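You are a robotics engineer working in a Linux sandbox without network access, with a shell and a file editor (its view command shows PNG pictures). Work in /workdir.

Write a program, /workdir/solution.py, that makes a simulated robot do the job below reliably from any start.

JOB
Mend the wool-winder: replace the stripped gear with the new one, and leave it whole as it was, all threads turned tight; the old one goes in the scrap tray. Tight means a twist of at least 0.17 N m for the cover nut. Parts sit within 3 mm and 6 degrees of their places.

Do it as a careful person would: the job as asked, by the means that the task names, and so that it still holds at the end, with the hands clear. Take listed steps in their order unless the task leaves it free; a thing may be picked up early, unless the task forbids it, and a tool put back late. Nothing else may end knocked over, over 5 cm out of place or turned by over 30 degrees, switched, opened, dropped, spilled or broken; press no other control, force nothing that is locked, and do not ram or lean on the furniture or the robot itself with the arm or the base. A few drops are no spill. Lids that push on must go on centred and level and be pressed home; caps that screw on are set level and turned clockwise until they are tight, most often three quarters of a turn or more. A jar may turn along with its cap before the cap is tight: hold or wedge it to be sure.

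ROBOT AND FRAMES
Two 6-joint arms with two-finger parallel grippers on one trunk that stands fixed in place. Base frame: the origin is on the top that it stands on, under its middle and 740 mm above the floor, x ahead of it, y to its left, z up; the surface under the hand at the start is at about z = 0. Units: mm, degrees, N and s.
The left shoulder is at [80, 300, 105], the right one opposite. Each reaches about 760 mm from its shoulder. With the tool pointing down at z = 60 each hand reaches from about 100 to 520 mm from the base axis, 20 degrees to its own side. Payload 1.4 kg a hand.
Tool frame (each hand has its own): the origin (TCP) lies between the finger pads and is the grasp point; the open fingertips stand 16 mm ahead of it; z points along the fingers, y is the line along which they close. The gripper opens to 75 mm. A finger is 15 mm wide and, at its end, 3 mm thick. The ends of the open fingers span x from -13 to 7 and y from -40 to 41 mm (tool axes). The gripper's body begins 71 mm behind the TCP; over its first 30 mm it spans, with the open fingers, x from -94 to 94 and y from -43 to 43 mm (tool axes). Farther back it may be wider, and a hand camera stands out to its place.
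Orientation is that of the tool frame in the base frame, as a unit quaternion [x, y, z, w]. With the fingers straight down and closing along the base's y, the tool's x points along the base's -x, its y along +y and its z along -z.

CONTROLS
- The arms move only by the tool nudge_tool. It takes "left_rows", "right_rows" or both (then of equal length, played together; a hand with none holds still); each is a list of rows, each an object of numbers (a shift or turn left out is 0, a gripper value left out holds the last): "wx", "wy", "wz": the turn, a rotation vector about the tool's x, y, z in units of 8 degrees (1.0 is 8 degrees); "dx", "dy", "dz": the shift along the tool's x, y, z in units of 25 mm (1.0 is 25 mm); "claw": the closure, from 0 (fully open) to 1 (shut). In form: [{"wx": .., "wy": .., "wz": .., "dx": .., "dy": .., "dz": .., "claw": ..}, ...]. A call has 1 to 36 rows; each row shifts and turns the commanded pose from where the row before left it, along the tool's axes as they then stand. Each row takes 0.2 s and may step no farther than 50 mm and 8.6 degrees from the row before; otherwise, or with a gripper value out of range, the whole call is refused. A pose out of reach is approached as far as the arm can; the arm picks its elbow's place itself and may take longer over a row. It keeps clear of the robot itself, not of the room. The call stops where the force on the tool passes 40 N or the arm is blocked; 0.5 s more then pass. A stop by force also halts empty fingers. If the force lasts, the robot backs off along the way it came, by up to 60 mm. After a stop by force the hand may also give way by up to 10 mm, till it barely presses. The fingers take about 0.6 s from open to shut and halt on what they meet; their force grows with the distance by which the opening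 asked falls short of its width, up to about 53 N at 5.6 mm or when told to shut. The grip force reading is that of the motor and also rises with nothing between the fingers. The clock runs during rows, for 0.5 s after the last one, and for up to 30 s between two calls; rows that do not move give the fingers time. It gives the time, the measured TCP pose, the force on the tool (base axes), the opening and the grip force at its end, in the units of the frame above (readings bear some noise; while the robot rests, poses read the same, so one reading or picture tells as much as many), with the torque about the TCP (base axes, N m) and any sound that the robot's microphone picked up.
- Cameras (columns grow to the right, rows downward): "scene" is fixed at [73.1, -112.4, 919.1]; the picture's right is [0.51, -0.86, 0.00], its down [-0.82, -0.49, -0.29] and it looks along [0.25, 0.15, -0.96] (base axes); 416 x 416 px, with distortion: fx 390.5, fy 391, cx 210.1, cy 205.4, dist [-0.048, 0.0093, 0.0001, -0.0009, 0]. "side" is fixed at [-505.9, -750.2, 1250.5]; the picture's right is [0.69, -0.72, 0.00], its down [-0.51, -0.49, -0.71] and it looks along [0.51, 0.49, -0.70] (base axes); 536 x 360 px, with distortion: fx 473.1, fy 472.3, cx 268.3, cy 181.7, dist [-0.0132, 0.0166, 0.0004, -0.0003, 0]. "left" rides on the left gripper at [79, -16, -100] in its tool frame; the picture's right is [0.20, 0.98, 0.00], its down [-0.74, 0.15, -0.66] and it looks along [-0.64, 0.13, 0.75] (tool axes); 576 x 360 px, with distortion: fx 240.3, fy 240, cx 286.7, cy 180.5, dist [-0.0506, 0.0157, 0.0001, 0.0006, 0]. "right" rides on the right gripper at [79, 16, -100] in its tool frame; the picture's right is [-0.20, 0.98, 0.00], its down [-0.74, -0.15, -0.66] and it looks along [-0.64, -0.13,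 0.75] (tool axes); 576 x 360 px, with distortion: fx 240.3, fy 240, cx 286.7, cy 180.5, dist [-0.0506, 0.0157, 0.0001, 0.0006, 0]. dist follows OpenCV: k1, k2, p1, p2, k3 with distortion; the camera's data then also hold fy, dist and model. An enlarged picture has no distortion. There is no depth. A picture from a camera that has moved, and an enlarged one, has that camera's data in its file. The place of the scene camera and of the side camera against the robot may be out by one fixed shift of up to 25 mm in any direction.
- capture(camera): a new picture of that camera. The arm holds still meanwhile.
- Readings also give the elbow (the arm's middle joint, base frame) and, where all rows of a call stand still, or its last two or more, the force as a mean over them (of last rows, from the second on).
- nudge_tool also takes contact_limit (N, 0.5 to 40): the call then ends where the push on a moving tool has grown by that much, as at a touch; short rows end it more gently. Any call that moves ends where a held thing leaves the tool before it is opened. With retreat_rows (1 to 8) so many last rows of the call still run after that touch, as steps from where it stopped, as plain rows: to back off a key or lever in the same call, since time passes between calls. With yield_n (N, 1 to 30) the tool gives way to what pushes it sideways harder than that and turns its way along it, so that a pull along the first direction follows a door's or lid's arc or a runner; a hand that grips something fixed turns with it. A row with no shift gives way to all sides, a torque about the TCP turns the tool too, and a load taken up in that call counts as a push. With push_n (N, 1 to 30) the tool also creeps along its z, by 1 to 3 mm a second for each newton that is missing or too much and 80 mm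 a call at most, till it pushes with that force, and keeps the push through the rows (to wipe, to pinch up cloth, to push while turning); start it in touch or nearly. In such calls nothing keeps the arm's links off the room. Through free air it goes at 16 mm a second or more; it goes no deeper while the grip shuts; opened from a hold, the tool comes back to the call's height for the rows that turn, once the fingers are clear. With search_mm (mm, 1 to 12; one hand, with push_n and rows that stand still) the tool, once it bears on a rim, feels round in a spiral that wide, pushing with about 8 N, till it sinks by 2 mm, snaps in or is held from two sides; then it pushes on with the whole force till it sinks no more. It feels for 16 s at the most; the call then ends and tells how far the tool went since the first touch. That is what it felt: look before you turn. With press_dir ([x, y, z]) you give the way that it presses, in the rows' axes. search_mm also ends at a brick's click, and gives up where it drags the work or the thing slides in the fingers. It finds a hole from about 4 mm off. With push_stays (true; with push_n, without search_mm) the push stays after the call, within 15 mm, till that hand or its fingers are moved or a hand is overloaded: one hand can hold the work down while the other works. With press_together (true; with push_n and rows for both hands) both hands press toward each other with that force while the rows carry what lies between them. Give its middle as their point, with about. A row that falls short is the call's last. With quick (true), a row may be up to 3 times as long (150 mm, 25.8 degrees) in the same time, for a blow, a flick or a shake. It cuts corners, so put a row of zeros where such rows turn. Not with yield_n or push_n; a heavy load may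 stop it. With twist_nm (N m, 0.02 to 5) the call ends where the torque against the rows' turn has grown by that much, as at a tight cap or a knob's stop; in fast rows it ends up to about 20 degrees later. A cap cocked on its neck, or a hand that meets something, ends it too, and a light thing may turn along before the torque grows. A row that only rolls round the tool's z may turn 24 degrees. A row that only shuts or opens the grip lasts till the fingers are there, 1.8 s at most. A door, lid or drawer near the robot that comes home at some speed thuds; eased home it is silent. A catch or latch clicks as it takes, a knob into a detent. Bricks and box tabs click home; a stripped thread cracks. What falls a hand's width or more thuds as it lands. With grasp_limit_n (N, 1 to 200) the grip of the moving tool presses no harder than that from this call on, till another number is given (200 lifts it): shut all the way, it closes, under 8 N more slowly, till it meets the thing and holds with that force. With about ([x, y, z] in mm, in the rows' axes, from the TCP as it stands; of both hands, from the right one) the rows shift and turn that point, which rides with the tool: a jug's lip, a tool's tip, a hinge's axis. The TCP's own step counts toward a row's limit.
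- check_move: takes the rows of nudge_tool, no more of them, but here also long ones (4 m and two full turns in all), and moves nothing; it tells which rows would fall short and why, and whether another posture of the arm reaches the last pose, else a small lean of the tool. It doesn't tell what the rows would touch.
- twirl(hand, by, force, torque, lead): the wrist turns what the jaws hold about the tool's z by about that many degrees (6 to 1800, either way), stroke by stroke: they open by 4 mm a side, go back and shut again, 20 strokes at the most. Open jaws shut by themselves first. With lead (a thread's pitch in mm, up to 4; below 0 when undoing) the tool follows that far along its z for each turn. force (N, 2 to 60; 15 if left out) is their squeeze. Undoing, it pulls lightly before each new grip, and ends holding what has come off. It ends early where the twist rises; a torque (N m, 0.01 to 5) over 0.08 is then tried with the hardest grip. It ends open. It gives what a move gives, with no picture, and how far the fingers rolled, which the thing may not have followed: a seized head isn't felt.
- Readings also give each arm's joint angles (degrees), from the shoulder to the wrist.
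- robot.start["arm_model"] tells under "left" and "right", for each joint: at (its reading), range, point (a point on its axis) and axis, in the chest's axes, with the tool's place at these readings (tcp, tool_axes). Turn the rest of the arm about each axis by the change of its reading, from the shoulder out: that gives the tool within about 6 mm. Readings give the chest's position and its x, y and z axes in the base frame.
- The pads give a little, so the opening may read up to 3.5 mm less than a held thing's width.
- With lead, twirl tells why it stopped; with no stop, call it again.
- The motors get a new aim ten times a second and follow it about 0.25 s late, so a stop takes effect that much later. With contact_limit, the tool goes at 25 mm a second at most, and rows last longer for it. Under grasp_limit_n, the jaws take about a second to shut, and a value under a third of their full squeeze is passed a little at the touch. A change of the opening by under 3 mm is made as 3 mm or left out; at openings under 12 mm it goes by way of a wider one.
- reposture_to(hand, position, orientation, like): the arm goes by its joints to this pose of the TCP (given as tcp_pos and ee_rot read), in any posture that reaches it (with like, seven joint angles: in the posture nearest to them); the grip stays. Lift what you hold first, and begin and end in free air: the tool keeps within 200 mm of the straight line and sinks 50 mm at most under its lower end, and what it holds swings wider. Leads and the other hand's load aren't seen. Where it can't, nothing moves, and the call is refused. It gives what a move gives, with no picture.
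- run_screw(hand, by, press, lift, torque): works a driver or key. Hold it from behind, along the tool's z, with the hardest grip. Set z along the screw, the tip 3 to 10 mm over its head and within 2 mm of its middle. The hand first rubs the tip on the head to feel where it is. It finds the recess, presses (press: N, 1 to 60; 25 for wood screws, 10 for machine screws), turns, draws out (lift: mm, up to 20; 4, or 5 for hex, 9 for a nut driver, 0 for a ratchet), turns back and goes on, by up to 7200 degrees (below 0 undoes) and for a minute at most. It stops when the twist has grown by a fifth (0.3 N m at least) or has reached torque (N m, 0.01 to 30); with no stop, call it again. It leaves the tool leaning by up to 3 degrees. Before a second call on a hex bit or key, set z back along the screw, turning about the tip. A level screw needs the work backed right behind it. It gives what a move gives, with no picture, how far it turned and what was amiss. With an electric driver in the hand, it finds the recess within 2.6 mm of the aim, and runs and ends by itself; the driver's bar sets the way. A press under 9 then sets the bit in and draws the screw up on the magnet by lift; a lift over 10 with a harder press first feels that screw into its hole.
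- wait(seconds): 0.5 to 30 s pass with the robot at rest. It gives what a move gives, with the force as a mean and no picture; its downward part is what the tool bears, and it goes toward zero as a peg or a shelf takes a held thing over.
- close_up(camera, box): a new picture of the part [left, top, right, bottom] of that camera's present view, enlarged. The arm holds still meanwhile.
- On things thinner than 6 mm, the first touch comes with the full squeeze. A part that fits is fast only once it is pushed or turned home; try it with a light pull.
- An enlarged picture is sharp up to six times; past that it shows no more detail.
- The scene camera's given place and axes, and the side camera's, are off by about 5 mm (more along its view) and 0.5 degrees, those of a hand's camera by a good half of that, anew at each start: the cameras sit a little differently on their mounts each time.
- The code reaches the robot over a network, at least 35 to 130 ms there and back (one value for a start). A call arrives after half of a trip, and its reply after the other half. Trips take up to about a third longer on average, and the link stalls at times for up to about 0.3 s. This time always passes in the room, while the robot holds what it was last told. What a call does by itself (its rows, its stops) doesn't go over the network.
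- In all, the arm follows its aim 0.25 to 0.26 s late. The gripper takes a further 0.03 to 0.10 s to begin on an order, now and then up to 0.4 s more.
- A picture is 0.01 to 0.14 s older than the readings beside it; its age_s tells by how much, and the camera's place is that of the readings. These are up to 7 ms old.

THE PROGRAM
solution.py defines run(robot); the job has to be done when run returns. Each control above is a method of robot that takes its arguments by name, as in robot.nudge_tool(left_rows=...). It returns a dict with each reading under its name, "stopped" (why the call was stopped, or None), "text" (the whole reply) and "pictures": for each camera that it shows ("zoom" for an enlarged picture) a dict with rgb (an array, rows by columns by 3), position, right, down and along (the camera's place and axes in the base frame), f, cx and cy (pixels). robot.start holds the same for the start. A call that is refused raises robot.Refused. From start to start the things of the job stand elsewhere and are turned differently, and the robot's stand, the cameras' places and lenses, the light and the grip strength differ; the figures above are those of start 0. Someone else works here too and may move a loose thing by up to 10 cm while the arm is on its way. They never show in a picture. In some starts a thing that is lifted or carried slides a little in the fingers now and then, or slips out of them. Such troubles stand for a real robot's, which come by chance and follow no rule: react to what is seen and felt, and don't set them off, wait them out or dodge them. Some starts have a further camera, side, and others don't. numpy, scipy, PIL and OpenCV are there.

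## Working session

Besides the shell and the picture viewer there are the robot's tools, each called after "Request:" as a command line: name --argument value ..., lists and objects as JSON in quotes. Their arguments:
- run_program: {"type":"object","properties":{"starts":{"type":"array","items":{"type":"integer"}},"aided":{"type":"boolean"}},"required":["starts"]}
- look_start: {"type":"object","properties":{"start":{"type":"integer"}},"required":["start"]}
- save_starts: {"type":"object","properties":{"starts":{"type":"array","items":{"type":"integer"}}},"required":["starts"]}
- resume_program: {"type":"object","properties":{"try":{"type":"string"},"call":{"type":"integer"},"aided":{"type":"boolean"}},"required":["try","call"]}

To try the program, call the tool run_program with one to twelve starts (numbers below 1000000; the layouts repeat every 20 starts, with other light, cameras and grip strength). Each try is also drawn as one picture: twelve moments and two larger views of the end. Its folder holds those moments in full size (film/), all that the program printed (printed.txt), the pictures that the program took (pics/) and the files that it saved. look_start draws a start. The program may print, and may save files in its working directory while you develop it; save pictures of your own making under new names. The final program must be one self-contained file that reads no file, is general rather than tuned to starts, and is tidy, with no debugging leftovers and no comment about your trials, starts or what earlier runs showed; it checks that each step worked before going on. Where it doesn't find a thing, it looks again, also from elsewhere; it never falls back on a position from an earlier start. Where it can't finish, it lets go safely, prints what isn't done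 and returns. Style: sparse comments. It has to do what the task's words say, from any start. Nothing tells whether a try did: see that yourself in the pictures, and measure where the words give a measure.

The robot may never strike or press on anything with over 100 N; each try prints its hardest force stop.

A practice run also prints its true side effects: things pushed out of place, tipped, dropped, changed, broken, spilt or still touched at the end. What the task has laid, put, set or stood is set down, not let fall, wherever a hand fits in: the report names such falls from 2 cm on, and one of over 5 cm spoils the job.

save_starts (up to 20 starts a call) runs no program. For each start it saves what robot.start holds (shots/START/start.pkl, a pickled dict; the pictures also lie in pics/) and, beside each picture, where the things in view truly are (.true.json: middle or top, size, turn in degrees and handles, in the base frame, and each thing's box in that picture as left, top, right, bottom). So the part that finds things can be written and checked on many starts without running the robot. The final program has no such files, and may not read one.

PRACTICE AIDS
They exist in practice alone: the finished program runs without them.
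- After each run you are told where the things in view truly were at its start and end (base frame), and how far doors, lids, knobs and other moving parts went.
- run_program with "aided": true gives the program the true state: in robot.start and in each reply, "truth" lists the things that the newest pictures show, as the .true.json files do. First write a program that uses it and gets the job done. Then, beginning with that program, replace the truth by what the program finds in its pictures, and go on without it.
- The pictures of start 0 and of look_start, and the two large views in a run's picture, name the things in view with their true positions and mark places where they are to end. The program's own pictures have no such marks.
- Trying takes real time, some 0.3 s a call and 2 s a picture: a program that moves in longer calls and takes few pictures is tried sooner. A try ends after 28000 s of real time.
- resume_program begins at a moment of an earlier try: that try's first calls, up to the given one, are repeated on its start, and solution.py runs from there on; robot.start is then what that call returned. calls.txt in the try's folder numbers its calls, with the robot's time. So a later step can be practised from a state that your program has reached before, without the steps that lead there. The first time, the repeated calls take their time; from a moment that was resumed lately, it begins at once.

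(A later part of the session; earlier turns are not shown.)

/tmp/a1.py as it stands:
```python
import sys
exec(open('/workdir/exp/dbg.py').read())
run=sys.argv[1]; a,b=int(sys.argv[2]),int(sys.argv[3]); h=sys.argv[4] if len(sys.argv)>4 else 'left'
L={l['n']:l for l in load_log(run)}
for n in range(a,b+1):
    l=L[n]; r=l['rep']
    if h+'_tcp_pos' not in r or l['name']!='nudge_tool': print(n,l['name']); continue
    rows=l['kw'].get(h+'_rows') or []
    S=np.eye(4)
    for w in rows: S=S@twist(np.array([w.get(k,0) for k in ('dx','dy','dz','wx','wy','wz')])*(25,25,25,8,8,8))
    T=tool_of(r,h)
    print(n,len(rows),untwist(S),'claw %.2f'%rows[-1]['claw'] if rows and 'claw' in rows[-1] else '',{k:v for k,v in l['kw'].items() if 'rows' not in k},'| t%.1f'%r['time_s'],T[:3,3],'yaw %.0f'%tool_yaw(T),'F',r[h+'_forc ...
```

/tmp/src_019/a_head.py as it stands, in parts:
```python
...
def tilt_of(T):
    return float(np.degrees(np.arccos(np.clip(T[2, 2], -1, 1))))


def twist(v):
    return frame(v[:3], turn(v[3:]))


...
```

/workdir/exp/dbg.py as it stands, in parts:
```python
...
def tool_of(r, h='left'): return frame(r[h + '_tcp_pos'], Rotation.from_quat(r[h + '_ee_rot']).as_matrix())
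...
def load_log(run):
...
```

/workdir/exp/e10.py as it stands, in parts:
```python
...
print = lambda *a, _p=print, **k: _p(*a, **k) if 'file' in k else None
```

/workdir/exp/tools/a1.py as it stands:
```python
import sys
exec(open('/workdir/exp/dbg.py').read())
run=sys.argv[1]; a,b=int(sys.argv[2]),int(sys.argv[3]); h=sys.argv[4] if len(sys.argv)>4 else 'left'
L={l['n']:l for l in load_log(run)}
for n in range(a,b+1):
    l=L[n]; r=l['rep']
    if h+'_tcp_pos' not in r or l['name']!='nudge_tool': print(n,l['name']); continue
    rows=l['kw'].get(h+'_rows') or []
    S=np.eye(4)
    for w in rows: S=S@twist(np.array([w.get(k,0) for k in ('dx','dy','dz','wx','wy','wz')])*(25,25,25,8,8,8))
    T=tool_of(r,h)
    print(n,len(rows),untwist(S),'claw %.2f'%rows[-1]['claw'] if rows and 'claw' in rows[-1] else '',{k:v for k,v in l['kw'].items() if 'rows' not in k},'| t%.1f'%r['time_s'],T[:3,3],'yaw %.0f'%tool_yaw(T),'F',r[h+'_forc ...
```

```bash
cd /workdir; sed -n 48,66p /tmp/o.txt | cut -c1-170; python3 /tmp/a1.py 020_start129 134 153 right 2>&1 | cut -c1-220; cat /tmp/a4.py; python3 - <<'E'
exec(open('/workdir/exp/dbg.py').read())
for l in load_log('020_start129'):
    if 130<=l['n']<=158:
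        print(l['n'],l['name'],[(t['name'],t['centre']) for t in l['rep'].get('truth') or [] if 'base' in t['name'] or 'cover' == t['name'][-5:]])
E
```

```text
===== pull_off hand wheel n 94 t 139 21:25:36
 winder left 0.78 1779 [-1.04 1.05 -0.18 -0.01 -0.07 0.16] play [-0.54 -0.68 0.11] (282.1 211.7 0.0 yaw -89.1 tilt 0.0)
 hold 29.817312227719412 (281.8 125.0 75.1 yaw 162.9 tilt 50.0) [76. 0. 62.4]
 check 7 every row is in reach
 winder right 0.67 2076 [-0.4 1.33 -0.3 0.15 -0.18 0.08] play [-0.4 -0.29 0.08] (282.4 212.4 0.0 yaw -89.1 tilt 0.0)
 winder tries ['0.57', '0.57', '0.57'] 1830
 winder right 0.57 1830 [-0.18 0.84 -0.31 -0.09 0.04 -0.11] play [-0.5 -0.14 0.12] (282.4 212.5 0.0 yaw -89.1 tilt 0.0)
 [114] touch 12
 lower [2.78 5.47 1.7 ] [1.94 -1.07 -0. ] [0.5 -0.3 0.4] True
 lower [1.77 3.95 0.53] [1.68 -0.8 0.08] [0.4 1.1 1.5] False
 bear right -8 [-0.99 -0.75 -2.57] [-0.15 0.14 0.3 ] [-0.7 0.3 6.8] 0.0
 bear right -16 [-2.45 -1.52 -5.74] [-0.64 0.34 0.3 ] [-0.9 -1.6 15.4] 0.0
 bear right -24 [-4.01 -4.04 -11.46] [-1.39 0.59 0.54] [0.3 -1.5 17.5] 0.0
 winder left 0.77 1713 [-1.35 0.64 -0.2 -0.05 -0.05 0.21] play [-0.45 -0.93 0.13] (282.4 212.7 0.0 yaw -89.1 tilt 0.0)
 at grasp [-0.33 0.13 0.17 0.26 0.06 0.08] [-1.2 0.3 0. ]
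 bear left 4 [-0.01 -0. 0.71] [0. -0.32 0.16] [0.7 -1.8 0.2] 52.9
 bear left 8 [0.18 0.39 1.4 ] [0.25 -0.24 -0.16] [-0.3 1.8 -4. ] 52.9
 bear left 12 [0.18 0.39 1.61] [0.33 -0.48 0. ] [1.5 -0.2 -7. ] 52.9
 bear left 16 [0.18 0.49 1.71] [0.33 -0.32 0. ] [-0.7 -0.1 -10. ] 52.9
134 0 [0. 0. 0. 0. 0. 0.]  {} | t200.9 [281.  128.3  69.6] yaw 163 F [-0.7, -0.6, 18.4] M [0.1, -0.07, -0.03] w 0.0  pop
135 0 [0. 0. 0. 0. 0. 0.]  {} | t202.5 [281.  128.4  69.6] yaw 164 F [-0.3, 0.0, 18.6] M [0.09, -0.04, -0.01] w 0.0  
136 capture
137 36 [  9.58 -49.4  -15.84  10.31   3.    -1.18]  {} | t210.5 [282.9 131.8  78.5] yaw 164 F [1.5, 3.6, 5.1] M [0.06, -0.09, -0.03] w 0.0  
138 18 [  5.64 -25.18  -3.11   5.07   1.51  -0.58]  {} | t214.8 [284.2 131.9  80.3] yaw 163 F [-0.4, 0.1, 4.0] M [-0.06, -0.02, 0.06] w 0.0  
139 7 [  1.09  -4.53 -21.65  -0.03  -0.01   0.  ]  {} | t216.8 [274.8 112.1  82.3] yaw 163 F [0.7, 2.6, -2.7] M [-0.09, -0.12, 0.01] w 0.0  
140 33 [ 153.67  350.42 -474.82   -7.02  -65.81 -134.96]  {} | t224.1 [ 206.1 -489.9  144.1] yaw -50 F [1.3, -0.9, -0.2] M [0.01, -0.02, 0.02] w 0.0  
141 close_up
142 0 [0. 0. 0. 0. 0. 0.]  {} | t228.2 [ 206.1 -489.8  144.1] yaw -50 F [-0.2, -1.1, 0.5] M [-0.01, 0.01, 0.01] w 0.0  
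143 close_up
144 0 [0. 0. 0. 0. 0. 0.]  {} | t229.4 [ 206.1 -489.8  144.1] yaw -50 F [0.3, -0.1, 1.1] M [0.01, 0.0, 0.03] w 0.0  
145 0 [0. 0. 0. 0. 0. 0.]  {'contact_limit': 5} | t232.3 [ 206.2 -489.6  144.1] yaw -50 F [-0.3, 0.3, -0.2] M [0.02, -0.01, 0.01] w 0.0 stopped in row 11 (left hand): the force 
146 0 [0. 0. 0. 0. 0. 0.]  {'grasp_limit_n': 200} | t233.3 [ 206.2 -489.6  144.1] yaw -50 F [0.0, -0.2, 0.5] M [-0.02, 0.0, 0.01] w 0.0  
147 0 [0. 0. 0. 0. 0. 0.]  {} | t234.6 [ 206.2 -489.6  144.1] yaw -50 F [0.8, -0.3, 0.3] M [-0.03, 0.01, 0.01] w 0.0  
148 close_up
149 capture
150 0 [0. 0. 0. 0. 0. 0.]  {'grasp_limit_n': 200} | t236.0 [ 206.2 -489.6  144.1] yaw -50 F [-0.1, 0.2, -0.1] M [0.0, 0.02, 0.03] w 0.0  
151 0 [0. 0. 0. 0. 0. 0.]  {} | t240.3 [ 206.2 -489.6  144.1] yaw -50 F [0.2, -0.3, -0.1] M [0.0, 0.01, -0.01] w 0.0  
152 capture
153 close_up
import sys
exec(open('/workdir/exp/dbg.py').read())
ims=[]
for a in sys.argv[1:]:
    run,ns=a.split(':'); L={l['n']:l for l in load_log(run)}
    for n in map(int,ns.split(',')):
        r=with_rgb(run,L[n]); im=list(r['pictures'].values())[0]['rgb'].copy()
        cv2.putText(im,'%s %d'%(run[4:],n),(4,16),0,.5,(255,0,255),1); ims.append(im)
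sheet(ims,width=1750)
130 nudge_tool [('winder base', [281.0, 213.0, 52.0]), ('gear cover', [281.0, 228.0, 48.0])]
131 nudge_tool [('winder base', [281.0, 213.0, 52.0]), ('gear cover', [281.0, 228.0, 48.0])]
132 nudge_tool [('winder base', [281.0, 213.0, 52.0]), ('gear cover', [281.0, 228.0, 48.0])]
133 nudge_tool [('winder base', [281.0, 213.0, 52.0]), ('gear cover', [281.0, 228.0, 48.0])]
134 nudge_tool [('winder base', [281.0, 213.0, 51.0]), ('gear cover', [281.0, 228.0, 48.0])]
135 nudge_tool [('winder base', [281.0, 213.0, 51.0]), ('gear cover', [281.0, 228.0, 48.0])]
136 capture [('winder base', [281.0, 213.0, 51.0]), ('gear cover', [281.0, 228.0, 48.0])]
137 nudge_tool [('winder base', [281.0, 212.0, 52.0]), ('gear cover', [281.0, 227.0, 48.0])]
138 nudge_tool [('winder base', [281.0, 212.0, 52.0]), ('gear cover', [281.0, 227.0, 48.0])]
139 nudge_tool [('winder base', [273.0, 191.0, 52.0]), ('gear cover', [273.0, 206.0, 48.0])]
140 nudge_tool [('winder base', [269.0, 182.0, 52.0]), ('gear cover', [269.0, 197.0, 48.0])]
141 close_up [('winder base', [269.0, 182.0, 52.0]), ('gear cover', [269.0, 197.0, 48.0])]
142 nudge_tool [('winder base', [269.0, 182.0, 52.0]), ('gear cover', [269.0, 197.0, 48.0])]
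143 close_up [('winder base', [269.0, 182.0, 52.0]), ('gear cover', [269.0, 197.0, 48.0])]
144 nudge_tool [('winder base', [269.0, 182.0, 52.0]), ('gear cover', [269.0, 197.0, 48.0])]
145 nudge_tool [('winder base', [269.0, 182.0, 52.0]), ('gear cover', [269.0, 197.0, 48.0])]
146 nudge_tool [('winder base', [269.0, 182.0, 52.0]), ('gear cover', [269.0, 197.0, 48.0])]
147 nudge_tool [('winder base', [269.0, 182.0, 52.0]), ('gear cover', [269.0, 197.0, 48.0])]
148 close_up [('winder base', [269.0, 182.0, 52.0]), ('gear cover', [269.0, 197.0, 48.0])]
149 capture [('winder base', [269.0, 182.0, 52.0]), ('gear cover', [269.0, 197.0, 48.0])]
150 nudge_tool [('winder base', [269.0, 182.0, 52.0]), ('gear cover', [269.0, 197.0, 48.0])]
151 nudge_tool [('winder base', [269.0, 182.0, 52.0]), ('gear cover', [269.0, 197.0, 48.0])]
152 capture [('winder base', [269.0, 182.0, 52.0]), ('gear cover', [269.0, 197.0, 48.0])]
153 close_up [('winder base', [269.0, 182.0, 52.0]), ('gear cover', [269.0, 197.0, 48.0])]
154 close_up [('winder base', [269.0, 182.0, 52.0]), ('gear cover', [269.0, 197.0, 48.0])]
155 close_up [('winder base', [269.0, 182.0, 52.0]), ('gear cover', [269.0, 197.0, 48.0])]
156 nudge_tool [('winder base', [269.0, 182.0, 52.0]), ('gear cover', [269.0, 197.0, 48.0])]
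157 capture [('winder base', [269.0, 182.0, 52.0]), ('gear cover', [269.0, 197.0, 48.0])]
158 close_up [('winder base', [269.0, 182.0, 52.0]), ('gear cover', [269.0, 197.0, 48.0])]
```

```bash
cd /workdir; for d in runs/018* runs/019* runs/020*; do s=${d##*start}; echo -n "$((s%20)) $s: "; grep -A12 "^   hold" $d/dev.txt | grep -E "hold|bear right -24" | sed 's/  */ /g; s/\[ /[/g; s/bear right -24//; s/hold \([0-9]*\)\.[0-9]*/room \1/' | awk '{ if ($1=="room") printf "%s %s yaw %s tilt %s %s %s %s ", $1,$2,$7,$9,$10,$11,$12; else printf "sank %s %s %s F %s | ", $1,$2,$3,$9}'; echo; done | sort -n | cut -c1-230; sed -n 1,163p src/b_shapes.py | grep -n "def hand_solids" ; cat src/c_model.py
```

```text
0 100: room 29 yaw -1.0 tilt 40.0) [112. -8. 19.7] sank [-1.68 -4.41 -6.04] F 20.5] | room 29 yaw 52.3 tilt 40.0) [76. -0. 62.4] sank [0.45 -2.97 -5.63] F 19.9] | 
1 101: room 33 yaw 145.1 tilt 40.0) [112. -8. 19.7] sank [-3.08 -3.56 -6.8 F -3.4 | room 32 yaw 143.1 tilt 40.0) [76. -0. 62.4] sank [-4.21 -3.26 -7.45] F 19.9] | 
2 102: room 33 yaw 153.6 tilt 40.0) [112. -8. 19.7] sank [-3.65 -4.91 -7.37] F 16. | 
2 122: room 33 yaw 153.7 tilt 40.0) [112. -8. 19.7] sank [-1.39 -3.63 -7.28] F 15.1] | room 32 yaw 154.9 tilt 50.0) [76. -0. 62.4] sank [-2.65 -3.76 -9.96] F 14.9] | 
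3 103: room 30 yaw -25.1 tilt 40.0) [112. -8. 19.7] sank [-1.97 -4.47 -5.76] F 17.4] | room 29 yaw 27.6 tilt 30.0) [76. -0. 62.4] sank [0.95 -2.25 -4.33] F 20.8] | 
3 123: room 30 yaw -25.1 tilt 40.0) [112. -8. 19.7] sank [-2.77 -4.86 -6.13] F 18.2] | room 29 yaw 27.6 tilt 30.0) [76. -0. 62.4] sank [0.23 -2.11 -4.22] F 20.1] | 
4 104: room 33 yaw -6.6 tilt 50.0) [112. -8. 19.7] sank [-0.36 -1.34 -4.98] F 22.] | room 27 yaw 47.7 tilt 30.0) [76. -0. 62.4] sank [2.47 -3.25 -4.21] F 0.7 | 
4 44: room 32 yaw -6.5 tilt 50.0) [112. -8. 19.7] sank [0. -1.28 -4.94] F 20.7] | room 27 yaw 47.7 tilt 30.0) [76. 0. 62.4] sank [1.31 -1.42 -3.87] F 21.4] | 
5 105: room 28 yaw -20.0 tilt 40.0) [112. -8. 19.7] sank [-4.55 -3.59 -6.13] F 17. | room 30 yaw 33.6 tilt 50.0) [76. -0. 62.4] sank [-3.96 -3.3 -8.48] F 19.8] | 
5 25: room 28 yaw -20.1 tilt 40.0) [112. -8. 19.7] sank [-4.37 -4.83 -6.98] F 16.8] | room 26 yaw 8.6 tilt 40.0) [76. -0. 62.4] sank [-1.88 -3.34 -5.51] F 20. | 
6 106: room 28 yaw 18.0 tilt 40.0) [112. -8. 19.7] sank [-0.74 -2.2 -4.93] F 19.9] | room 29 yaw 47.7 tilt 50.0) [76. -0. 62.4] sank [-1.5 -1.54 -6.66] F 21.6] | 
6 46: room 32 yaw 18.1 tilt 40.0) [112. -8. 19.7] sank [0.78 -3.17 -4.84] F 21. | room 30 yaw 22.8 tilt 50.0) [76. -0. 62.4] sank [0.01 -3.05 -5.89] F 19.7] | 
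7 107: room 30 yaw -23.6 tilt 40.0) [112. -8. 19.7] sank [-1.76 -5.54 -6.3 F -0.8 | room 30 yaw 30.0 tilt 30.0) [76. -0. 62.4] sank [1.59 -2.5 -2.77] F 19.9] | 
7 47: room 30 yaw -23.4 tilt 40.0) [112. -8. 19.7] sank [-1.69 -6. -6.09] F 15. | room 30 yaw 29.8 tilt 30.0) [76. 0. 62.4] sank [1.17 -1.71 -2.96] F 1.2 | 
8 108: room 30 yaw -4.3 tilt 40.0) [112. -8. 19.7] sank [-1.44 -4.85 -5.12] F -1.2 | room 31 yaw 24.1 tilt 50.0) [76. -0. 62.4] sank [-2.84 -2.93 -8.62] F 18.8] | 
8 128: room 30 yaw -4.3 tilt 40.0) [112. -8. 19.7] sank [-1.9 -3.98 -5.35] F 19.6] | room 32 yaw 24.2 tilt 50.0) [76. 0. 62.4] sank [-1.57 -3.5 -7.59] F 18.8] | 
8 48: room 31 yaw -4.3 tilt 40.0) [112. -8. 19.7] sank [-1.29 -3.42 -5.24] F 21.5] | room 29 yaw 24.1 tilt 40.0) [76. 0. 62.4] sank [2.26 -3.29 -5.98] F 20.6] | 
9 109: room 32 yaw -13.6 tilt 40.0) [112. -8. 19.7] sank [-0.86 -5.13 -6.16] F 17.2] | room 30 yaw 162.8 tilt 50.0) [76. -0. 62.4] sank [-2.77 -2.73 -11.91] F 18.5] | 
9 129: room 32 yaw -13.5 tilt 40.0) [112. -8. 19.7] sank [-2.54 -3.66 -6.78] F 20.1] | room 29 yaw 162.9 tilt 50.0) [76. 0. 62.4] sank [-4.01 -4.04 -11.46] F 17.5] | 
9 49: room 32 yaw -13.5 tilt 40.0) [112. -8. 19.7] sank [-2.33 -4.55 -6.68] F 19.7] | room 31 yaw -37.1 tilt 50.0) [76. 0. 62.4] sank [-1.53 -5.11 -9.61] F 18.9] | 
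10 110: room 28 yaw 21.0 tilt 40.0) [112. -8. 19.7] sank [0.02 -2.82 -5.3 F -1.6 | room 26 yaw 50.0 tilt 30.0) [76. -0. 62.4] sank [1.24 -1.76 -4.44] F 20.4] | 
10 50: room 27 yaw 20.9 tilt 40.0) [112. -8. 19.7] sank [-0.13 -3.1 -4.88] F 20. | room 30 yaw 0.0 tilt 40.0) [76. 0. 62.4] sank [0.95 -4.11 -6.12] F -0.1 | 
11 111: room 33 yaw 142.9 tilt 40.0) [112. -8. 19.7] sank [-0.71 -4.7 -5.4 F -2.3 | room 30 yaw 140.6 tilt 40.0) [76. -0. 62.4] sank [-0.15 -3.51 -7.26] F 18.1] | 
12 112: room 31 yaw -20.1 tilt 40.0) [112. -8. 19.7] sank [-2.31 -4.22 -6.08] F 19.7] | room 31 yaw 156.6 tilt 50.0) [76. 0. 62.4] sank [-2.25 -3.7 -10.43] F 18.3] | 
13 113: room 33 yaw 168.0 tilt 40.0) [112. -8. 19.7] sank [-2.25 -3.54 -6.14] F 17.8] | room 29 yaw 168.6 tilt 40.0) [76. -0. 62.4] sank [-1.68 -3.55 -7.99] F 18.6] | 
14 114: room 32 yaw 134.5 tilt 40.0) [112. -8. 19.7] sank [-1.63 -4.81 -6.38] F -3.7 | room 28 yaw 132.1 tilt 40.0) [76. -0. 62.4] sank [-2.08 -3.51 -7.1 F -0.8 | 
14 54: room 32 yaw 134.5 tilt 40.0) [112. -8. 19.7] sank [-2.41 -4.76 -5.48] F 13.8] | room 29 yaw 157.1 tilt 40.0) [76. 0. 62.4] sank [-2.64 -4.01 -7.93] F 12.7] | 
15 115: room 31 yaw -11.0 tilt 40.0) [112. -8. 19.7] sank [-2.57 -3.92 -5.73] F 18.6] | room 31 yaw 41.4 tilt 30.0) [76. 0. 62.4] sank [1. -1.97 -4.36] F 21.1] | 
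15 55: room 35 yaw -10.4 tilt 40.0) [112. -8. 19.7] sank [-2.61 -4.16 -5.11] F 18.8] | room 31 yaw 41.5 tilt 30.0) [76. -0. 62.4] sank [-0.05 -1.83 -4.72] F 22.4] | 
16 116: room 31 yaw -3.6 tilt 40.0) [112. -8. 19.7] sank [-0.5 -2.73 -5.5 F -2.1 | room 27 yaw 25.2 tilt 50.0) [76. 0. 62.4] sank [-2.27 -4.08 -9.89] F 20.8] | 
16 56: room 29 yaw -3.6 tilt 40.0) [112. -8. 19.7] sank [-1.79 -3.25 -6.16] F 21.4] | room 28 yaw 25.1 tilt 40.0) [76. 0. 62.4] sank [0.61 -2.62 -5.56] F 19.9] | 
17 117: room 30 yaw -42.8 tilt 40.0) [112. -8. 19.7] sank [-2.1 -4.76 -7.49] F 15.6] | room 29 yaw 157.7 tilt 40.0) [76. 0. 62.4] sank [-2.85 -4.14 -6.74] F 16. | 
17 57: room 33 yaw 157.0 tilt 40.0) [112. -8. 19.7] sank [-5.03 -4.51 -7.31] F 14.7] | room 30 yaw -17.2 tilt 40.0) [76. 0. 62.4] sank [-2.57 -4.53 -7.37] F 17.1] | 
18 118: room 29 yaw 133.9 tilt 40.0) [112. -8. 19.7] sank [-4.84 -2.74 -5.13] F 18.1] | room 32 yaw 158.3 tilt 40.0) [76. -0. 62.4] sank [-2.82 -4.08 -7.46] F 18. | 
18 58: room 32 yaw -41.2 tilt 40.0) [112. -8. 19.7] sank [-3.26 -4.9 -7.09] F 17.1] | room 31 yaw 158.4 tilt 40.0) [76. -0. 62.4] sank [-4.38 -2.11 -8.06] F 18.1] | 
19 119: room 29 yaw -34.1 tilt 40.0) [112. -8. 19.7] sank [-5.42 -5.06 -7.56] F 18.6] | room 27 yaw -6.0 tilt 50.0) [76. 0. 62.4] sank [-2.11 -4.16 -9.57] F 14.8] | 
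# ---------------------------------------------------------------- the things
# The winder's frame has x along the base toward the yarn guide and z up from the table.
# A part's own frame has its origin under its axis, at its foot.

BOARD_TOP, COVER_FOOT, NUT_FOOT, HUB_TOP, STUD_TOP, PIN_TOP = 6.0, 39.4, 44.4, 56.4, 54.5, 37.5
STUD_X, DRIVE_X, IDLER_X, SPINDLE_X, HANDLE_X = (-106.1, 76.0), -52.1, -7.15, 22.85, 1.0
PITCH, THREAD, TIGHT = 1.0, 6.7, 0.17

BASE = [Block((-129.8, -42.4, 6), (129.8, 42.4, 19.65), 'blue', shiny=True),
        Lathe([(1.8, 20), (1.8, 82)], None, (122, 30.5)),
        Hull([(x, 30 + 8.2 * np.cos(a), 89 + 8.2 * np.sin(a)) for x in (120, 124) for a in np.arange(12) * np.pi / 6]),
        Lathe([(28.3, 20), (28.3, 30)], None, (DRIVE_X, 0)), Lathe([(13.2, 20), (13.2, 30)], None, (SPINDLE_X, 0)),
        Lathe([(3, 20), (3, PIN_TOP - 1), (2, PIN_TOP)], 'metal', (IDLER_X, 0), False)]
BASE += [Lathe(profile, look, (x, 0), False) for x in (DRIVE_X, SPINDLE_X) for profile, look in (
    ([(9, 30), (9, 37.5)], None), ([(6.95, 38), (6.95, HUB_TOP - 1), (6, HUB_TOP)], 'dark'))]
BASE += [Lathe(profile, look, (x, 0), False) for x in STUD_X for profile, look in (
    ([(8, 20), (8, 38)], None), ([(8, 39.5), (8, 39.6)], 'metal'),
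    ([(2.85, 39.6), (2.85, STUD_TOP - 1), (2, STUD_TOP)], 'metal'))]
COVER = [Block((-106.95, -19.9, 0), (106.95, 19.9, 5), 'metal', shiny=True),
         Block((-3.7, -15.8, 5), (5.7, 15.8, 19), 'black', 1.0)]
NUT = [prism(10, [(10.3, 0), (12.5, 2.6), (12.5, 15), (10.4, 18)], 'black')]
WHEEL = [Lathe([(26, 0), (27, 1), (27, 12), (25, 14)], 'red'),
         Lathe([(5.2, 14), (5.2, 36), (4, 37.6)], 'wood', (-18, 0), False)]
CONE = [Lathe([(25, 0), (25, 4.2), (17.1, 4.2), (13.75, 71.5), (11, 76)], 'cream')]
OLD_GEAR, NEW_GEAR = ([Teeth(24, 16.1, 19.2, 10, look),
                       Lathe([(8, 10), (8, 17.2), (7.2, 18), (3.3, 18), (3.3, 17)], look, inner=True)]
                      for look in ('yellow', 'white'))
TRAY = [Block((-50, -42.5, 0), (50, 42.5, 4), 'orange')]
TRAY += [Block((x, -42.5, 4), (x + 3, 42.5, 22), 'orange') for x in (-50, 47)]
TRAY += [Block((-50, y, 4), (50, y + 3, 22), 'orange') for y in (-42.5, 39.5)]
LEAFLET = np.array([(x, 155 + 0.33 * z, z) for x in range(-420, 421, 20) for z in range(0, 270, 15)], float)


def finger_slices(width, cuts):
    """cuts: along the tool's z, the span in x and the thickness."""
    return [Hull([(x, side * (width / 2 + y), z) for z, x0, x1, thick in pair for x in (x0, x1) for y in (0, thick)])
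            for side in (-1, 1) for pair in zip(cuts, cuts[1:])]


@lru_cache(None)
def finger_solids(width):
    return finger_slices(width, [(16, -9, 6, 3), (-25, -32, 9, 12), (-55, -60, 11, 28), (-75, -90, 12, 28)]) + [
        Block((-90, -70, -80), (14, 70, -70), None)]


@lru_cache(None)
def hand_solids(width):
    cuts = [(16, -6, 7, 3), (-20, -34, 9, 11), (-40, -55, 10, 20), (-53, -92, 11, 28), (-72, -92, 12, 28)]
    return finger_slices(width, cuts) + [Block((-95, -48, -95), (12, 48, -71), None),
                                         Block((-100, -38, -215), (-8, 38, -95), None),
                                         Block((-8, -34, -135), (100, 34, -82), None)]


@lru_cache(None)
def hand_skin(width):
    return skin_of(hand_solids(width), 12)


def fingertips(width):
    cuts = [(16, -3.9, 5.9, 0.2, 2.25), (14.5, -4.5, 6.5, -0.3, 2.75), (0, -18.7, 6.5, 0, 5.3)]
    return [(Hull([(x, side * (width / 2 + y), z) for z, x0, x1, y0, y1 in cuts for x in (x0, x1) for y in (y0, y1)],
                  'dark'), np.eye(4)) for side in (-1, 1)]
```

```bash
cd /workdir; python3 - <<'E'
exec(open('/workdir/exp/dbg.py').read())
for l in load_log('020_start129'):
    if 100<=l['n']<=137 and l['name']!='nudge_tool': print(l['n'],l['name'],l['kw'].get('camera'))
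E
python3 /tmp/a4.py 020_start129:108,111,120,123,136
```

```text
100 close_up left
102 check_move None
104 capture right
105 close_up right
106 close_up right
107 close_up right
109 capture right
110 close_up right
111 close_up right
112 close_up right
121 capture left
122 close_up left
123 close_up left
124 close_up left
136 capture leftTraceback (most recent call last):
  File "/tmp/a4.py", line 7, in <module>
    r=with_rgb(run,L[n]); im=list(r['pictures'].values())[0]['rgb'].copy()
                             ~~~~~~~~~~~~~~~~~~~~~~~~~~~~^^^
IndexError: list index out of range
```

```bash
cd /workdir; python3 /tmp/a4.py 020_start129:109,112,121,124,136
```

```text
(no output)
```

View /workdir/pics/m.png

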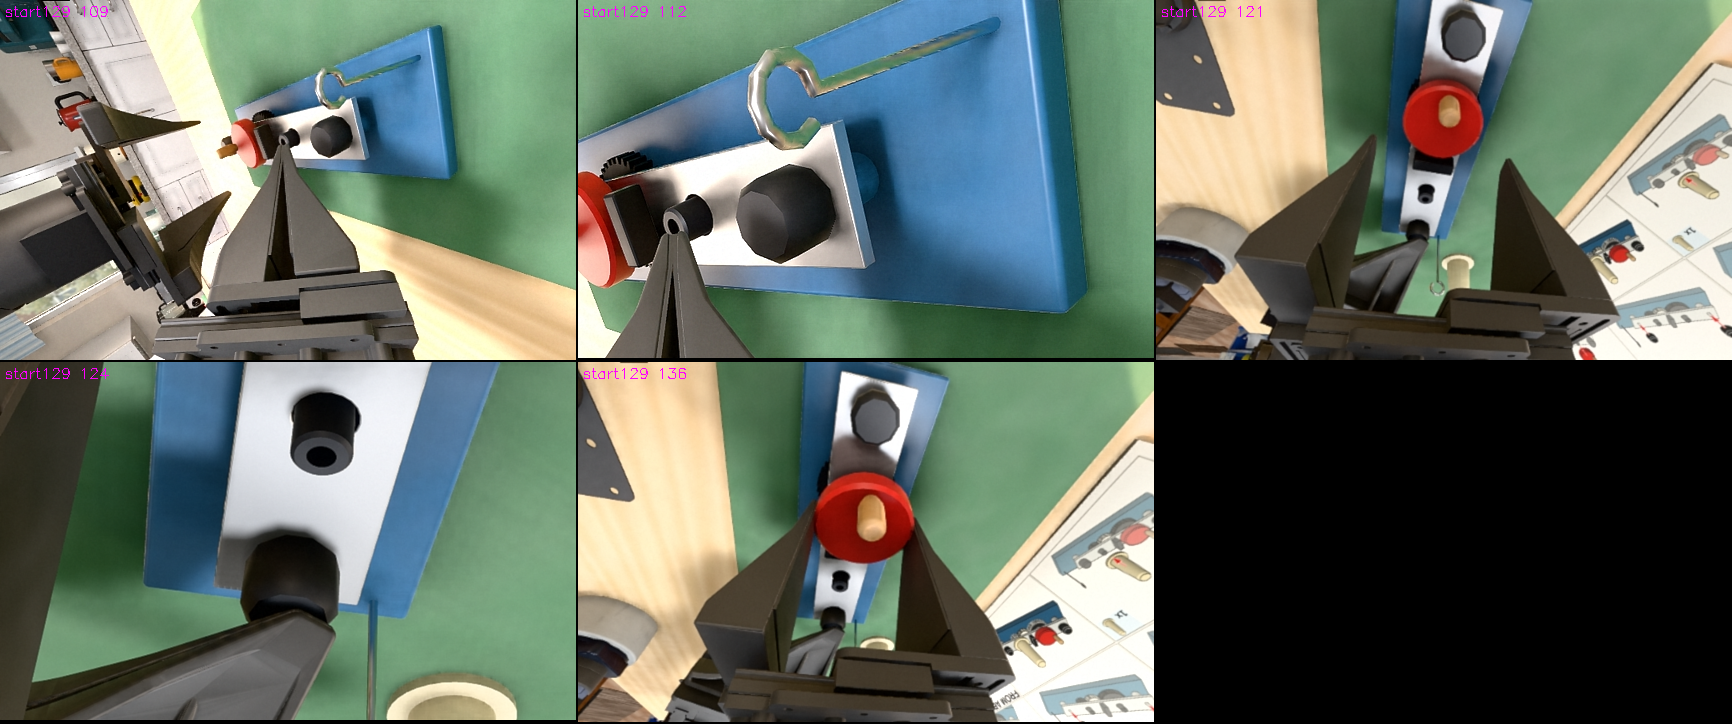

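```bash
cd /workdir; cat > /tmp/h1.py <<'E'
import sys
exec(open('/workdir/exp/dbg.py').read())
for run in sys.argv[1:]:
    print(run)
    L=load_log(run); pops=[l['n'] for l in L if 'pop' in (l['rep'].get('heard') or '')]
    p=pops[1]
    for l in L:
        if p-24<=l['n']<=p+8 and l['kw'].get('right_rows') and l['name']=='nudge_tool':
            r=l['rep']; T=tool_of(r,'right'); S=np.eye(4)
            for w in l['kw']['right_rows']: S=S@twist(np.array([w.get(k,0) for k in ('dx','dy','dz','wx','wy','wz')])*(25,25,25,8,8,8))
            print(l['n'],'cmd',T[:3,:3]@S[:3,3],'at',T[:3,3],'tilt %.1f'%(180-tilt_of(T)),'F',r['right_force'],'q',r['right_joint angles'][3:],[t['centre'] for t in r.get('truth') or [] if 'base' in t['name']],(r['stopped'] or '')[:14])
E
python3 /tmp/h1.py 020_start129 019_start109 020_start112 020_start116 | sed 's/  */ /g' | cut -c1-200
```

```text
020_start129
113 cmd [ -0.03 0.42 -19.4 ] at [283.6 128.6 86.5] tilt 51.0 F [0.3, 0.9, 1.3] q [122.2, -5.8, 94.7, -95.9] [[281.0, 212.0, 52.0]] 
114 cmd [ -0.23 0.02 -13.05] at [286. 133.5 82.3] tilt 53.1 F [0.5, -0.3, 0.4] q [123.4, -10.4, 94.9, -95.9] [[281.0, 212.0, 52.0]] stopped in row
115 cmd [-2.86 -5.34 -8.8 ] at [285. 132. 81.1] tilt 52.7 F [0.4, 1.1, 1.5] q [123.5, -10.0, 94.7, -96.0] [[281.0, 212.0, 52.0]] 
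116 cmd [ -7.69 -11.38 -22.58] at [284. 131.3 78.5] tilt 52.5 F [-0.7, 0.3, 6.8] q [123.8, -10.3, 94.4, -96.0] [[281.0, 212.0, 52.0]] 
117 cmd [ -7.27 -11.58 -22.5 ] at [282.5 130.6 75.3] tilt 52.0 F [-0.9, -1.6, 15.4] q [124.1, -10.2, 94.5, -95.9] [[281.0, 212.0, 51.0]] 
118 cmd [ -6.81 -11.9 -22.31] at [280.9 128.2 69.5] tilt 51.2 F [0.3, -1.5, 17.5] q [124.6, -10.2, 94.4, -96.1] [[281.0, 213.0, 51.0]] 
137 cmd [ 9.02 15.66 49.57] at [282.9 131.8 78.5] tilt 52.5 F [1.5, 3.6, 5.1] q [124.1, -10.5, 94.0, -96.4] [[281.0, 212.0, 52.0]] 
138 cmd [ 6.91 11.26 22.38] at [284.2 131.9 80.3] tilt 52.7 F [-0.4, 0.1, 4.0] q [123.8, -10.4, 94.7, -96.5] [[281.0, 212.0, 52.0]] 
139 cmd [ -5.66 -12.14 17.63] at [274.8 112.1 82.3] tilt 49.3 F [0.7, 2.6, -2.7] q [125.5, -4.4, 94.4, -95.8] [[273.0, 191.0, 52.0]] 
140 cmd [174.94 339.5 475.4 ] at [ 206.1 -489.9 144.1] tilt 0.9 F [1.3, -0.9, -0.2] q [97.0, 80.6, 90.3, -2.0] [[269.0, 182.0, 52.0]] 
019_start109
pictures 0 calls 447
112 cmd [ -0.27 0.44 -19.99] at [282.6 128.2 86.5] tilt 51.1 F [0.4, 0.9, 0.9] q [122.4, -5.9, 94.9, -95.4] [[281.0, 212.0, 52.0]] 
113 cmd [ -0.43 0.12 -12.8 ] at [285.2 132. 80.9] tilt 52.4 F [0.5, -1.8, 3.4] q [123.2, -9.5, 95.0, -96.0] [[281.0, 212.0, 52.0]] 
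114 cmd [ -7.85 -11.28 -22.51] at [284.1 132.4 78.5] tilt 52.3 F [-0.4, -1.0, 9.5] q [123.6, -10.1, 94.8, -95.9] [[281.0, 212.0, 52.0]] 
115 cmd [ -7.39 -11.56 -22.4 ] at [283.9 131.4 74.9] tilt 51.7 F [-2.3, -4.3, 16.0] q [123.5, -9.7, 94.7, -96.0] [[281.0, 212.0, 51.0]] 
116 cmd [ -6.81 -11.85 -22.28] at [282.3 129.5 68.9] tilt 51.2 F [-1.8, -2.3, 18.5] q [124.3, -10.2, 94.6, -96.4] [[281.0, 212.0, 51.0]] 
136 cmd [ 9.17 15.23 49.56] at [283.8 133.3 78.5] tilt 52.8 F [0.5, 1.2, 5.5] q [123.9, -11.0, 94.4, -96.5] [[281.0, 212.0, 52.0]] 
137 cmd [ 7.01 11.18 22.32] at [284.5 133.9 80.1] tilt 52.6 F [-0.1, -0.1, 3.3] q [123.3, -10.1, 94.9, -96.6] [[281.0, 212.0, 52.0]] 
138 cmd [ 0.32 0.18 12.04] at [282.8 128.7 82.5] tilt 50.4 F [1.6, 4.1, -5.4] q [122.2, -5.6, 94.8, -96.6] [[279.0, 207.0, 52.0]] 
139 cmd [185.45 344.84 488.99] at [ 203.5 -488.8 145.1] tilt 1.6 F [2.5, -0.5, 0.4] q [97.2, 80.9, 91.2, -1.8] [[273.0, 196.0, 52.0]] 
020_start112
110 cmd [ 0.31 0.45 -19.91] at [324.2 109.9 89.7] tilt 52.6 F [0.3, -0.7, 1.1] q [120.6, -3.1, 73.6, -93.6] [[334.0, 188.0, 52.0]] 
111 cmd [-0.54 -1.6 1.01] at [324.7 107.9 89.5] tilt 52.7 F [0.3, 1.3, 0.8] q [120.8, -3.0, 73.1, -93.5] [[334.0, 188.0, 52.0]] 
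112 cmd [-1.04 0.4 1.21] at [324.2 108.2 90.2] tilt 52.7 F [0.1, 0.1, -0.4] q [120.7, -2.8, 73.1, -93.5] [[334.0, 188.0, 52.0]] 
113 cmd [ -0.43 0.39 -12.44] at [323.7 110.8 84.4] tilt 53.4 F [0.8, 0.1, 0.4] q [121.8, -5.8, 73.7, -93.3] [[334.0, 188.0, 52.0]] 
114 cmd [ -8.24 -12.57 -22.54] at [324.3 110.2 81.9] tilt 53.4 F [-0.8, -1.5, 8.7] q [122.3, -6.5, 74.0, -93.3] [[334.0, 188.0, 52.0]] 
115 cmd [ -7.82 -12.68 -22.35] at [323.4 108.9 78.6] tilt 52.7 F [-2.9, -2.8, 13.8] q [122.3, -6.0, 74.0, -93.2] [[334.0, 188.0, 52.0]] 
116 cmd [ -7.27 -12.81 -22.16] at [321.5 107.3 73.8] tilt 52.2 F [-0.9, -1.8, 18.3] q [123.0, -6.3, 73.8, -93.3] [[334.0, 188.0, 51.0]] 
135 cmd [ 8.38 17.96 49.03] at [322.9 108. 82.4] tilt 53.4 F [-0.2, -1.1, 6.3] q [122.7, -6.3, 73.9, -93.5] [[335.0, 188.0, 52.0]] 
136 cmd [ 7.7 12.68 23.12] at [324.5 110.3 84.7] tilt 53.4 F [0.1, -0.7, 0.9] q [122.0, -6.0, 74.0, -93.3] [[335.0, 188.0, 52.0]] 
137 cmd [ -3.02 -13.54 17.18] at [318.9 94.9 95.5] tilt 52.3 F [-0.2, 0.6, 0.0] q [123.2, -1.7, 73.5, -93.4] [[335.0, 188.0, 52.0]] 
138 cmd [165.17 274.45 504.74] at [ 216.8 -492.3 149.7] tilt 1.8 F [0.8, -0.4, 0.9] q [95.7, 79.6, 89.2, -1.9] [[335.0, 188.0, 52.0]] 
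020_start116
105 cmd [ 3.08 0.7 -44.54] at [356. 49.4 97.9] tilt 49.4 F [0.4, 0.6, 0.6] q [107.9, 13.1, 67.2, 23.1] [[320.0, 130.0, 52.0]] 
109 cmd [ -1.06 -0.25 -18.91] at [355.3 48.6 78.9] tilt 49.2 F [0.5, -0.3, -0.1] q [110.6, 9.3, 66.9, 22.7] [[320.0, 130.0, 52.0]] 
110 cmd [-0.94 0.47 -0.64] at [353.6 49.2 77.8] tilt 49.1 F [0.4, 1.6, 0.3] q [110.9, 9.0, 67.0, 22.8] [[320.0, 130.0, 52.0]] 
111 cmd [ 0.76 -0.12 0.46] at [354. 49.5 77.4] tilt 49.1 F [-1.8, -0.4, 0.1] q [110.8, 9.0, 67.0, 22.8] [[320.0, 130.0, 52.0]] 
112 cmd [ 0.46 -0.07 -12.08] at [357.4 53.8 73. ] tilt 50.6 F [1.4, 0.0, 4.2] q [111.8, 5.7, 66.7, 23.0] [[320.0, 130.0, 52.0]] 
113 cmd [ -5.05 -10.84 -15.64] at [357.5 53. 70.6] tilt 50.5 F [0.1, -1.7, 10.5] q [112.2, 5.1, 66.6, 23.2] [[320.0, 130.0, 52.0]] 
114 cmd [ -5.36 -10.74 -15.57] at [356.1 52. 68.1] tilt 50.1 F [-1.0, -2.2, 16.4] q [112.4, 5.3, 66.5, 23.2] [[320.0, 130.0, 52.0]] 
115 cmd [ -5.63 -10.61 -15.47] at [355. 49.7 63.1] tilt 49.7 F [-1.5, -2.1, 20.8] q [113.4, 4.6, 67.1, 23.4] [[320.0, 131.0, 51.0]] 
132 cmd [10.9 23.11 47.03] at [356.8 54. 72.4] tilt 50.7 F [-0.9, -0.9, 2.7] q [112.2, 5.1, 66.9, 23.2] [[320.0, 131.0, 52.0]] 
133 cmd [1.44 3.08 4.07] at [356.4 54.4 72.9] tilt 50.7 F [1.0, 0.2, 2.9] q [112.0, 5.4, 66.8, 23.2] [[320.0, 131.0, 52.0]] 
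134 cmd [ -4.47 -12.84 17.22] at [348.3 37.9 82.9] tilt 48.7 F [1.9, 0.7, -0.7] q [112.7, 10.5, 66.7, 22.1] [[320.0, 131.0, 52.0]] 
135 cmd [-292.2 -31.77 458.95] at [ 206.4 -485.5 145.9] tilt 2.8 F [-0.5, -0.2, 0.1] q [95.9, 82.5, 90.6, -3.0] [[320.0, 131.0, 52.0]] 
```

```bash
cd /workdir; cat exp/dbg.py; python3 - <<'E'
exec(open('/workdir/exp/dbg.py').read())
L={l['n']:l for l in load_log('020_start116')}
print(L[0]['rep']['arm_model']['left']['range'])
for n in (1162,1163,1166,1168,1171,1172,1173,1174,1200,1204,1209,1215):
    print(n,L[n]['name'],L[n]['rep'].get('left_joint angles'),L[n]['rep'].get('left_tcp_pos'))
E
grep -h "short by" runs/01[89]*/dev.txt runs/020*/dev.txt | sed 's/.*(row [0-9]*: //; s/short by.*//' | sort | uniq -c; grep -h -B2 "stopped on its way" runs/020_start1{12,29}/dev.txt | cut -c1-200
```

```text
import pickle, glob, sys, time
from PIL import Image
for f in sorted(glob.glob('/workdir/src/[a-z]_*.py')): exec(compile(open(f).read(), f, 'exec'))
np.set_printoptions(precision=2, suppress=True, linewidth=170)
def show(fit, k=0, scale=2.0, crop=True):
    p = fit.probes[k]; v = p.view
    im = cv2.resize(v.rgb, None, fx=scale, fy=scale, interpolation=cv2.INTER_CUBIC)
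    uv = (v.project(put(fit.T, p.rows[:, :3])) + .5) * scale - .5
    t = p.weigh(fit.T, 0.3)[1]
    for q, w in zip(uv, t):
        cv2.circle(im, tuple(np.int32(q * 16)), 16, (255, 255, 0) if w > .5 else (255, 0, 255), -1, cv2.LINE_AA, 4)
    if crop:
        lo = np.maximum(uv.min(0) - 25, 0).astype(int); hi = (uv.max(0) + 25).astype(int)
        im = im[lo[1]:hi[1], lo[0]:hi[0]]
    return im
def wire(im, v, T, solid, scale, col=(0, 255, 255)):
    uv = (v.project(put(T, solid.points)) + .5) * scale - .5
    cv2.polylines(im, [cv2.convexHull(np.int32(uv * 16))], True, col, 1, cv2.LINE_AA, 4)
def sheet(ims, out='/workdir/pics/m.png', width=1900):
    x = y = h = 0; pos = []
    for im in ims:
        if x + im.shape[1] > width and x: x = 0; y += h; h = 0
        pos.append((x, y)); x += im.shape[1] + 2; h = max(h, im.shape[0] + 2)
    W = Image.new('RGB', (max(p[0] + im.shape[1] for p, im in zip(pos, ims)), y + h))
    for p, im in zip(pos, ims): W.paste(Image.fromarray(np.ascontiguousarray(im)), p)
    W.save(out)
def shots(run, h='left'):
    """groups of pictures at one hand pose: (index, reading, [views], truth)"""
    L = pickle.load(open(f'/workdir/runs/{run}/log.pkl', 'rb')); out = []; last = None; fresh = True
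    for i, l in enumerate(L):
        r = l['rep']
        if h + '_tcp_pos' in r: last = r; fresh = True
        if l['kw'].get('camera') == h:
            if fresh: out.append((i, last, [], r.get('truth'))); fresh = False
            out[-1][2].append(View(list(r['pictures'].values())[0]))
    return out
def tool_of(r, h='left'): return frame(r[h + '_tcp_pos'], Rotation.from_quat(r[h + '_ee_rot']).as_matrix())
OFFLINE = True
os_ = __import__('os')
exec(compile(open('/workdir/exp/harness.py').read(), 'harness', 'exec'))
def load_log(run):
    L = []
    with open(f'/workdir/runs/{run}/log.pkl', 'rb') as f:
        while True:
            try: L.append(pickle.load(f))
            except EOFError: break
    files = sorted(glob.glob(f'/workdir/runs/{run}/pics/*.png'), key=lambda f: int(f.split('/')[-1].split('_')[0]))
    todo = [l for l in L[1:] if l['rep']['pictures']]
    later = [f for f in files if not f.split('/')[-1].startswith('000_')]
    if not 0 <= len(later) - len(todo) <= 1: print('pictures', len(later), 'calls', len(todo))
    for l, f in zip(todo, later[-len(todo):] if len(later) > len(todo) else later): l['file'] = f
    return L
def with_rgb(run, l):
    for c, p in l['rep'].get('pictures', {}).items():
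        if 'rgb' not in p: p['rgb'] = np.array(Image.open(l.get('file') or '/workdir/runs/%s/pics/000_%s.png' % (run, c)).convert('RGB'))
    return l['rep']
class Replay:
    """gives the logged replies in order"""
    Refused = RuntimeError
    def __init__(s, run, n=0):
        s.run, s.L, s.n, s.t = run, {l['n']: l for l in load_log(run)}, n, 0
        s.start = with_rgb(run, s.L[0]) if 0 in s.L else None
    def __getattr__(s, name):
        def call(**kw):
            s.n += 1; l = s.L[s.n]; assert l['name'] == name, (s.n, l['name'], name)
            s.last = with_rgb(s.run, l); return s.last
        return call
def replay(run, n): return restore(run, n, Replay(run, n))
class Clumsy(Job): pass
import json
def truths(s):
    def things(f):
        j = json.load(open(f)); return j if isinstance(j, list) else j['things']
    return {t['name']: t for f in sorted(glob.glob(f'/workdir/shots/{s}/pics/*.true.json')) for t in things(f) if 'centre' in t and t['centre'][2] > 0}
def true_job(s, robot=None):
    st = pickle.load(open(f'/workdir/shots/{s}/start.pkl', 'rb')); T = truths(s)
    job = Job(robot or types.SimpleNamespace(start=st)); P = lambda n, z: flat(*T[n]['centre'][:2], z, T[n]['yaw'])
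    job.belief.set_winder(P('winder base', 0)); job.board = P('project board', 6); job.tray.T = P('scrap tray', 6); job.new.T = P('new gear', 6); job.scene_shift = np.eye(4)
    return job
def rectify(view, T, z, centre, half, scale=10, gain=1.0, circles=()):
    """top view of the plane z of the body whose pose in the camera is T"""
    n = int(2 * half * scale); g = (np.arange(n) + .5) / scale - half
    X, Y = np.meshgrid(centre[0] + g, centre[1] - g)
    uv = view.project(put(T, np.stack([X, Y, 0 * X + z], -1))).astype(np.float32)
    im = cv2.remap(view.rgb, uv[..., 0], uv[..., 1], cv2.INTER_CUBIC)
    im = (255 * (im / 255.) ** (1 / gain)).astype(np.uint8)
    for r in circles: cv2.circle(im, (n * 8 - 8, n * 8 - 8), int(r * scale * 16), (255, 0, 255), 1, cv2.LINE_AA, 4)
    return im
def sightings(run, ns, extra=None):
    """for checkpoints followed by sight_winder: (fit, views at that pose)"""
    out = []
    for n in ns:
        job = replay(run, n); arm = job.left; L = job.robot.L; views = []; k = n + 1
        while k in L and L[k]['name'] in ('capture', 'close_up'):
            views.append(View(list(with_rgb(run, L[k])['pictures'].values())[0])); k += 1
        arm.read = views[0].T @ inv(arm.mount)
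        out.append((job, views))
    return out
[[-148.0, 173.0], [-88.0, 118.0], [0.0, 0.0], [2.0, 175.0], [-88.0, 88.0], [2.0, 178.0], [-118.0, 118.0]]
1162 nudge_tool [9.8, -24.9, 0.0, 133.3, 77.8, 137.0, 92.3] [211.6, 366.7, 105.5]
1163 nudge_tool [9.6, -25.0, 0.0, 133.5, 77.7, 137.2, 92.5] [211.9, 367.8, 105.6]
1166 nudge_tool [9.6, -25.4, 0.0, 128.0, 83.3, 137.3, 92.5] [211.7, 368.0, 130.1]
1168 nudge_tool [9.6, -24.9, 0.0, 123.1, 87.7, 137.3, 92.5] [212.4, 368.0, 150.6]
1171 nudge_tool [9.5, -24.9, 0.0, 123.1, 87.7, 137.3, 92.4] [212.6, 368.1, 150.7]
1172 nudge_tool [9.5, -24.9, 0.0, 123.1, 87.7, 137.3, 92.4] [212.6, 368.1, 150.7]
1173 nudge_tool [32.4, 9.3, 0.0, 87.8, 82.5, 91.2, -1.7] [291.1, 158.6, 154.2]
1174 capture None None
1200 nudge_tool [-66.8, 13.1, 0.0, 129.8, 81.4, 54.8, 33.8] [210.9, 358.2, 88.4]
1204 nudge_tool [-72.5, 18.4, 0.0, 125.8, 82.8, 57.6, 29.1] [198.6, 382.7, 81.8]
1209 nudge_tool [-75.6, 7.6, 0.0, 125.9, 87.8, 51.2, 15.6] [197.8, 380.5, 122.1]
1215 nudge_tool [-75.5, 7.4, 0.0, 126.2, 87.7, 51.2, 16.1] [197.9, 379.8, 122.1]
     30 joint 4 at its end (1 is at the shoulder); 
     12 the arm would meet the robot's body; 
   sight 1213 cover nut 0.71 65 [ -1.73  -2.29 -11.32   0.01   1.44   0.52] (171.3 25.2 56.4 yaw -85.8 tilt 44.2)
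      [1214]  row 1 (row 1: the arm would meet the robot's body; short by 10.0 mm and 3.0 degrees)
SETBACK the hand was stopped on its way 
--
   fetch left pitch 40 (292.1 362.7 27.3 yaw 13.9 tilt 46.2) 24
      [834]  row 15 (row 15: the arm would meet the robot's body; short by 7.0 mm and 0.0 degrees)
SETBACK the hand was stopped on its way 
--
   fetch left pitch 45 (277.9 357.4 26.0 yaw 15.6 tilt 43.4) 24
      [858]  row 15 (row 15: the arm would meet the robot's body; short by 30.0 mm and 0.0 degrees)
SETBACK the hand was stopped on its way 
```

```bash
cd /workdir; for d in runs/01[5-9]*; do s=${d##*/}; awk -v s=$s '/^===== /{step=$2" "$3" "$4; on=0} /offer/{on=1} /lower/{ if(on){ gsub(/\[ */,"["); gsub(/ *\]/,"]"); printf "%s %s %s\n", s, step, $4}}' $d/dev.txt; done | sed 's/\]//' | awk '{k=$2" "$3" "$4; if ($3=="cover" && $4!="nut") k=$2" cover"; if ($3=="cone") k=$2" cone"; a[k]=a[k]" "sprintf("%.0f",$5)} END{for(k in a) print k":"a[k]}'
```

```text
press_on cone: 1 1 1 1 1 2 2 2 2 1 0 1 1 1 1 1 1 1 1 1 1 1 1 1 1 1 1 1 1 1 1 1 1 1 1 1 1 1 2 1 1
lay_on new gear: 1 1 1 1 1 1 2 2 2 2 1 1 1 0 2 2 2 1 3 3 2 2 1 1 15 1 1 1 2 2 1 2 1 1 1 1 2 2 1 1 1 2 2 1 1 1 1 1 1 3 2 2 1
press_on hand wheel: 1 1 1 1 1 1 1 1 2 1 1 1 0 1 1 1 1 1 1 1 1 1 1 1 2 2 2 2 2 1 1 1 1 1 1 2 2 1 1 1 1 2 1 1 1
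screw_on cover nut: 6 6 6 6 6 6 6 6 6 6 7 7 7 7 7 7 5 5 8 7 7 7 7 7 7 6 6 7 7 6 6 6 6 7 6 2 2 7 6 6 6 6 6 7 7 7 7 7 7 7 7 7 7 6 6 6 6 6 6 7 7 6 6 6 6 6 6 6 6 0 1 0 0 1 0 0 7 7 6 6 6 6 6 6 5 6 6 6 7 7 6 6 7 7 7 7 7 7 6 6 6 6 7 6 6 6 6 6 7 7 6 7 7 7 6 6 6 6 5 5
lay_on cover: -0 -0 -0 1 0 0 -0 1 1 0 0 0 -0 -1 -1 -0 -0 0 0 1 0 0 -0 0 0 -0 17 17 -0 13 13 14 14 0 16 16 17 17 16 16 4 4 17 16 17 17 17 17 1 -0
```

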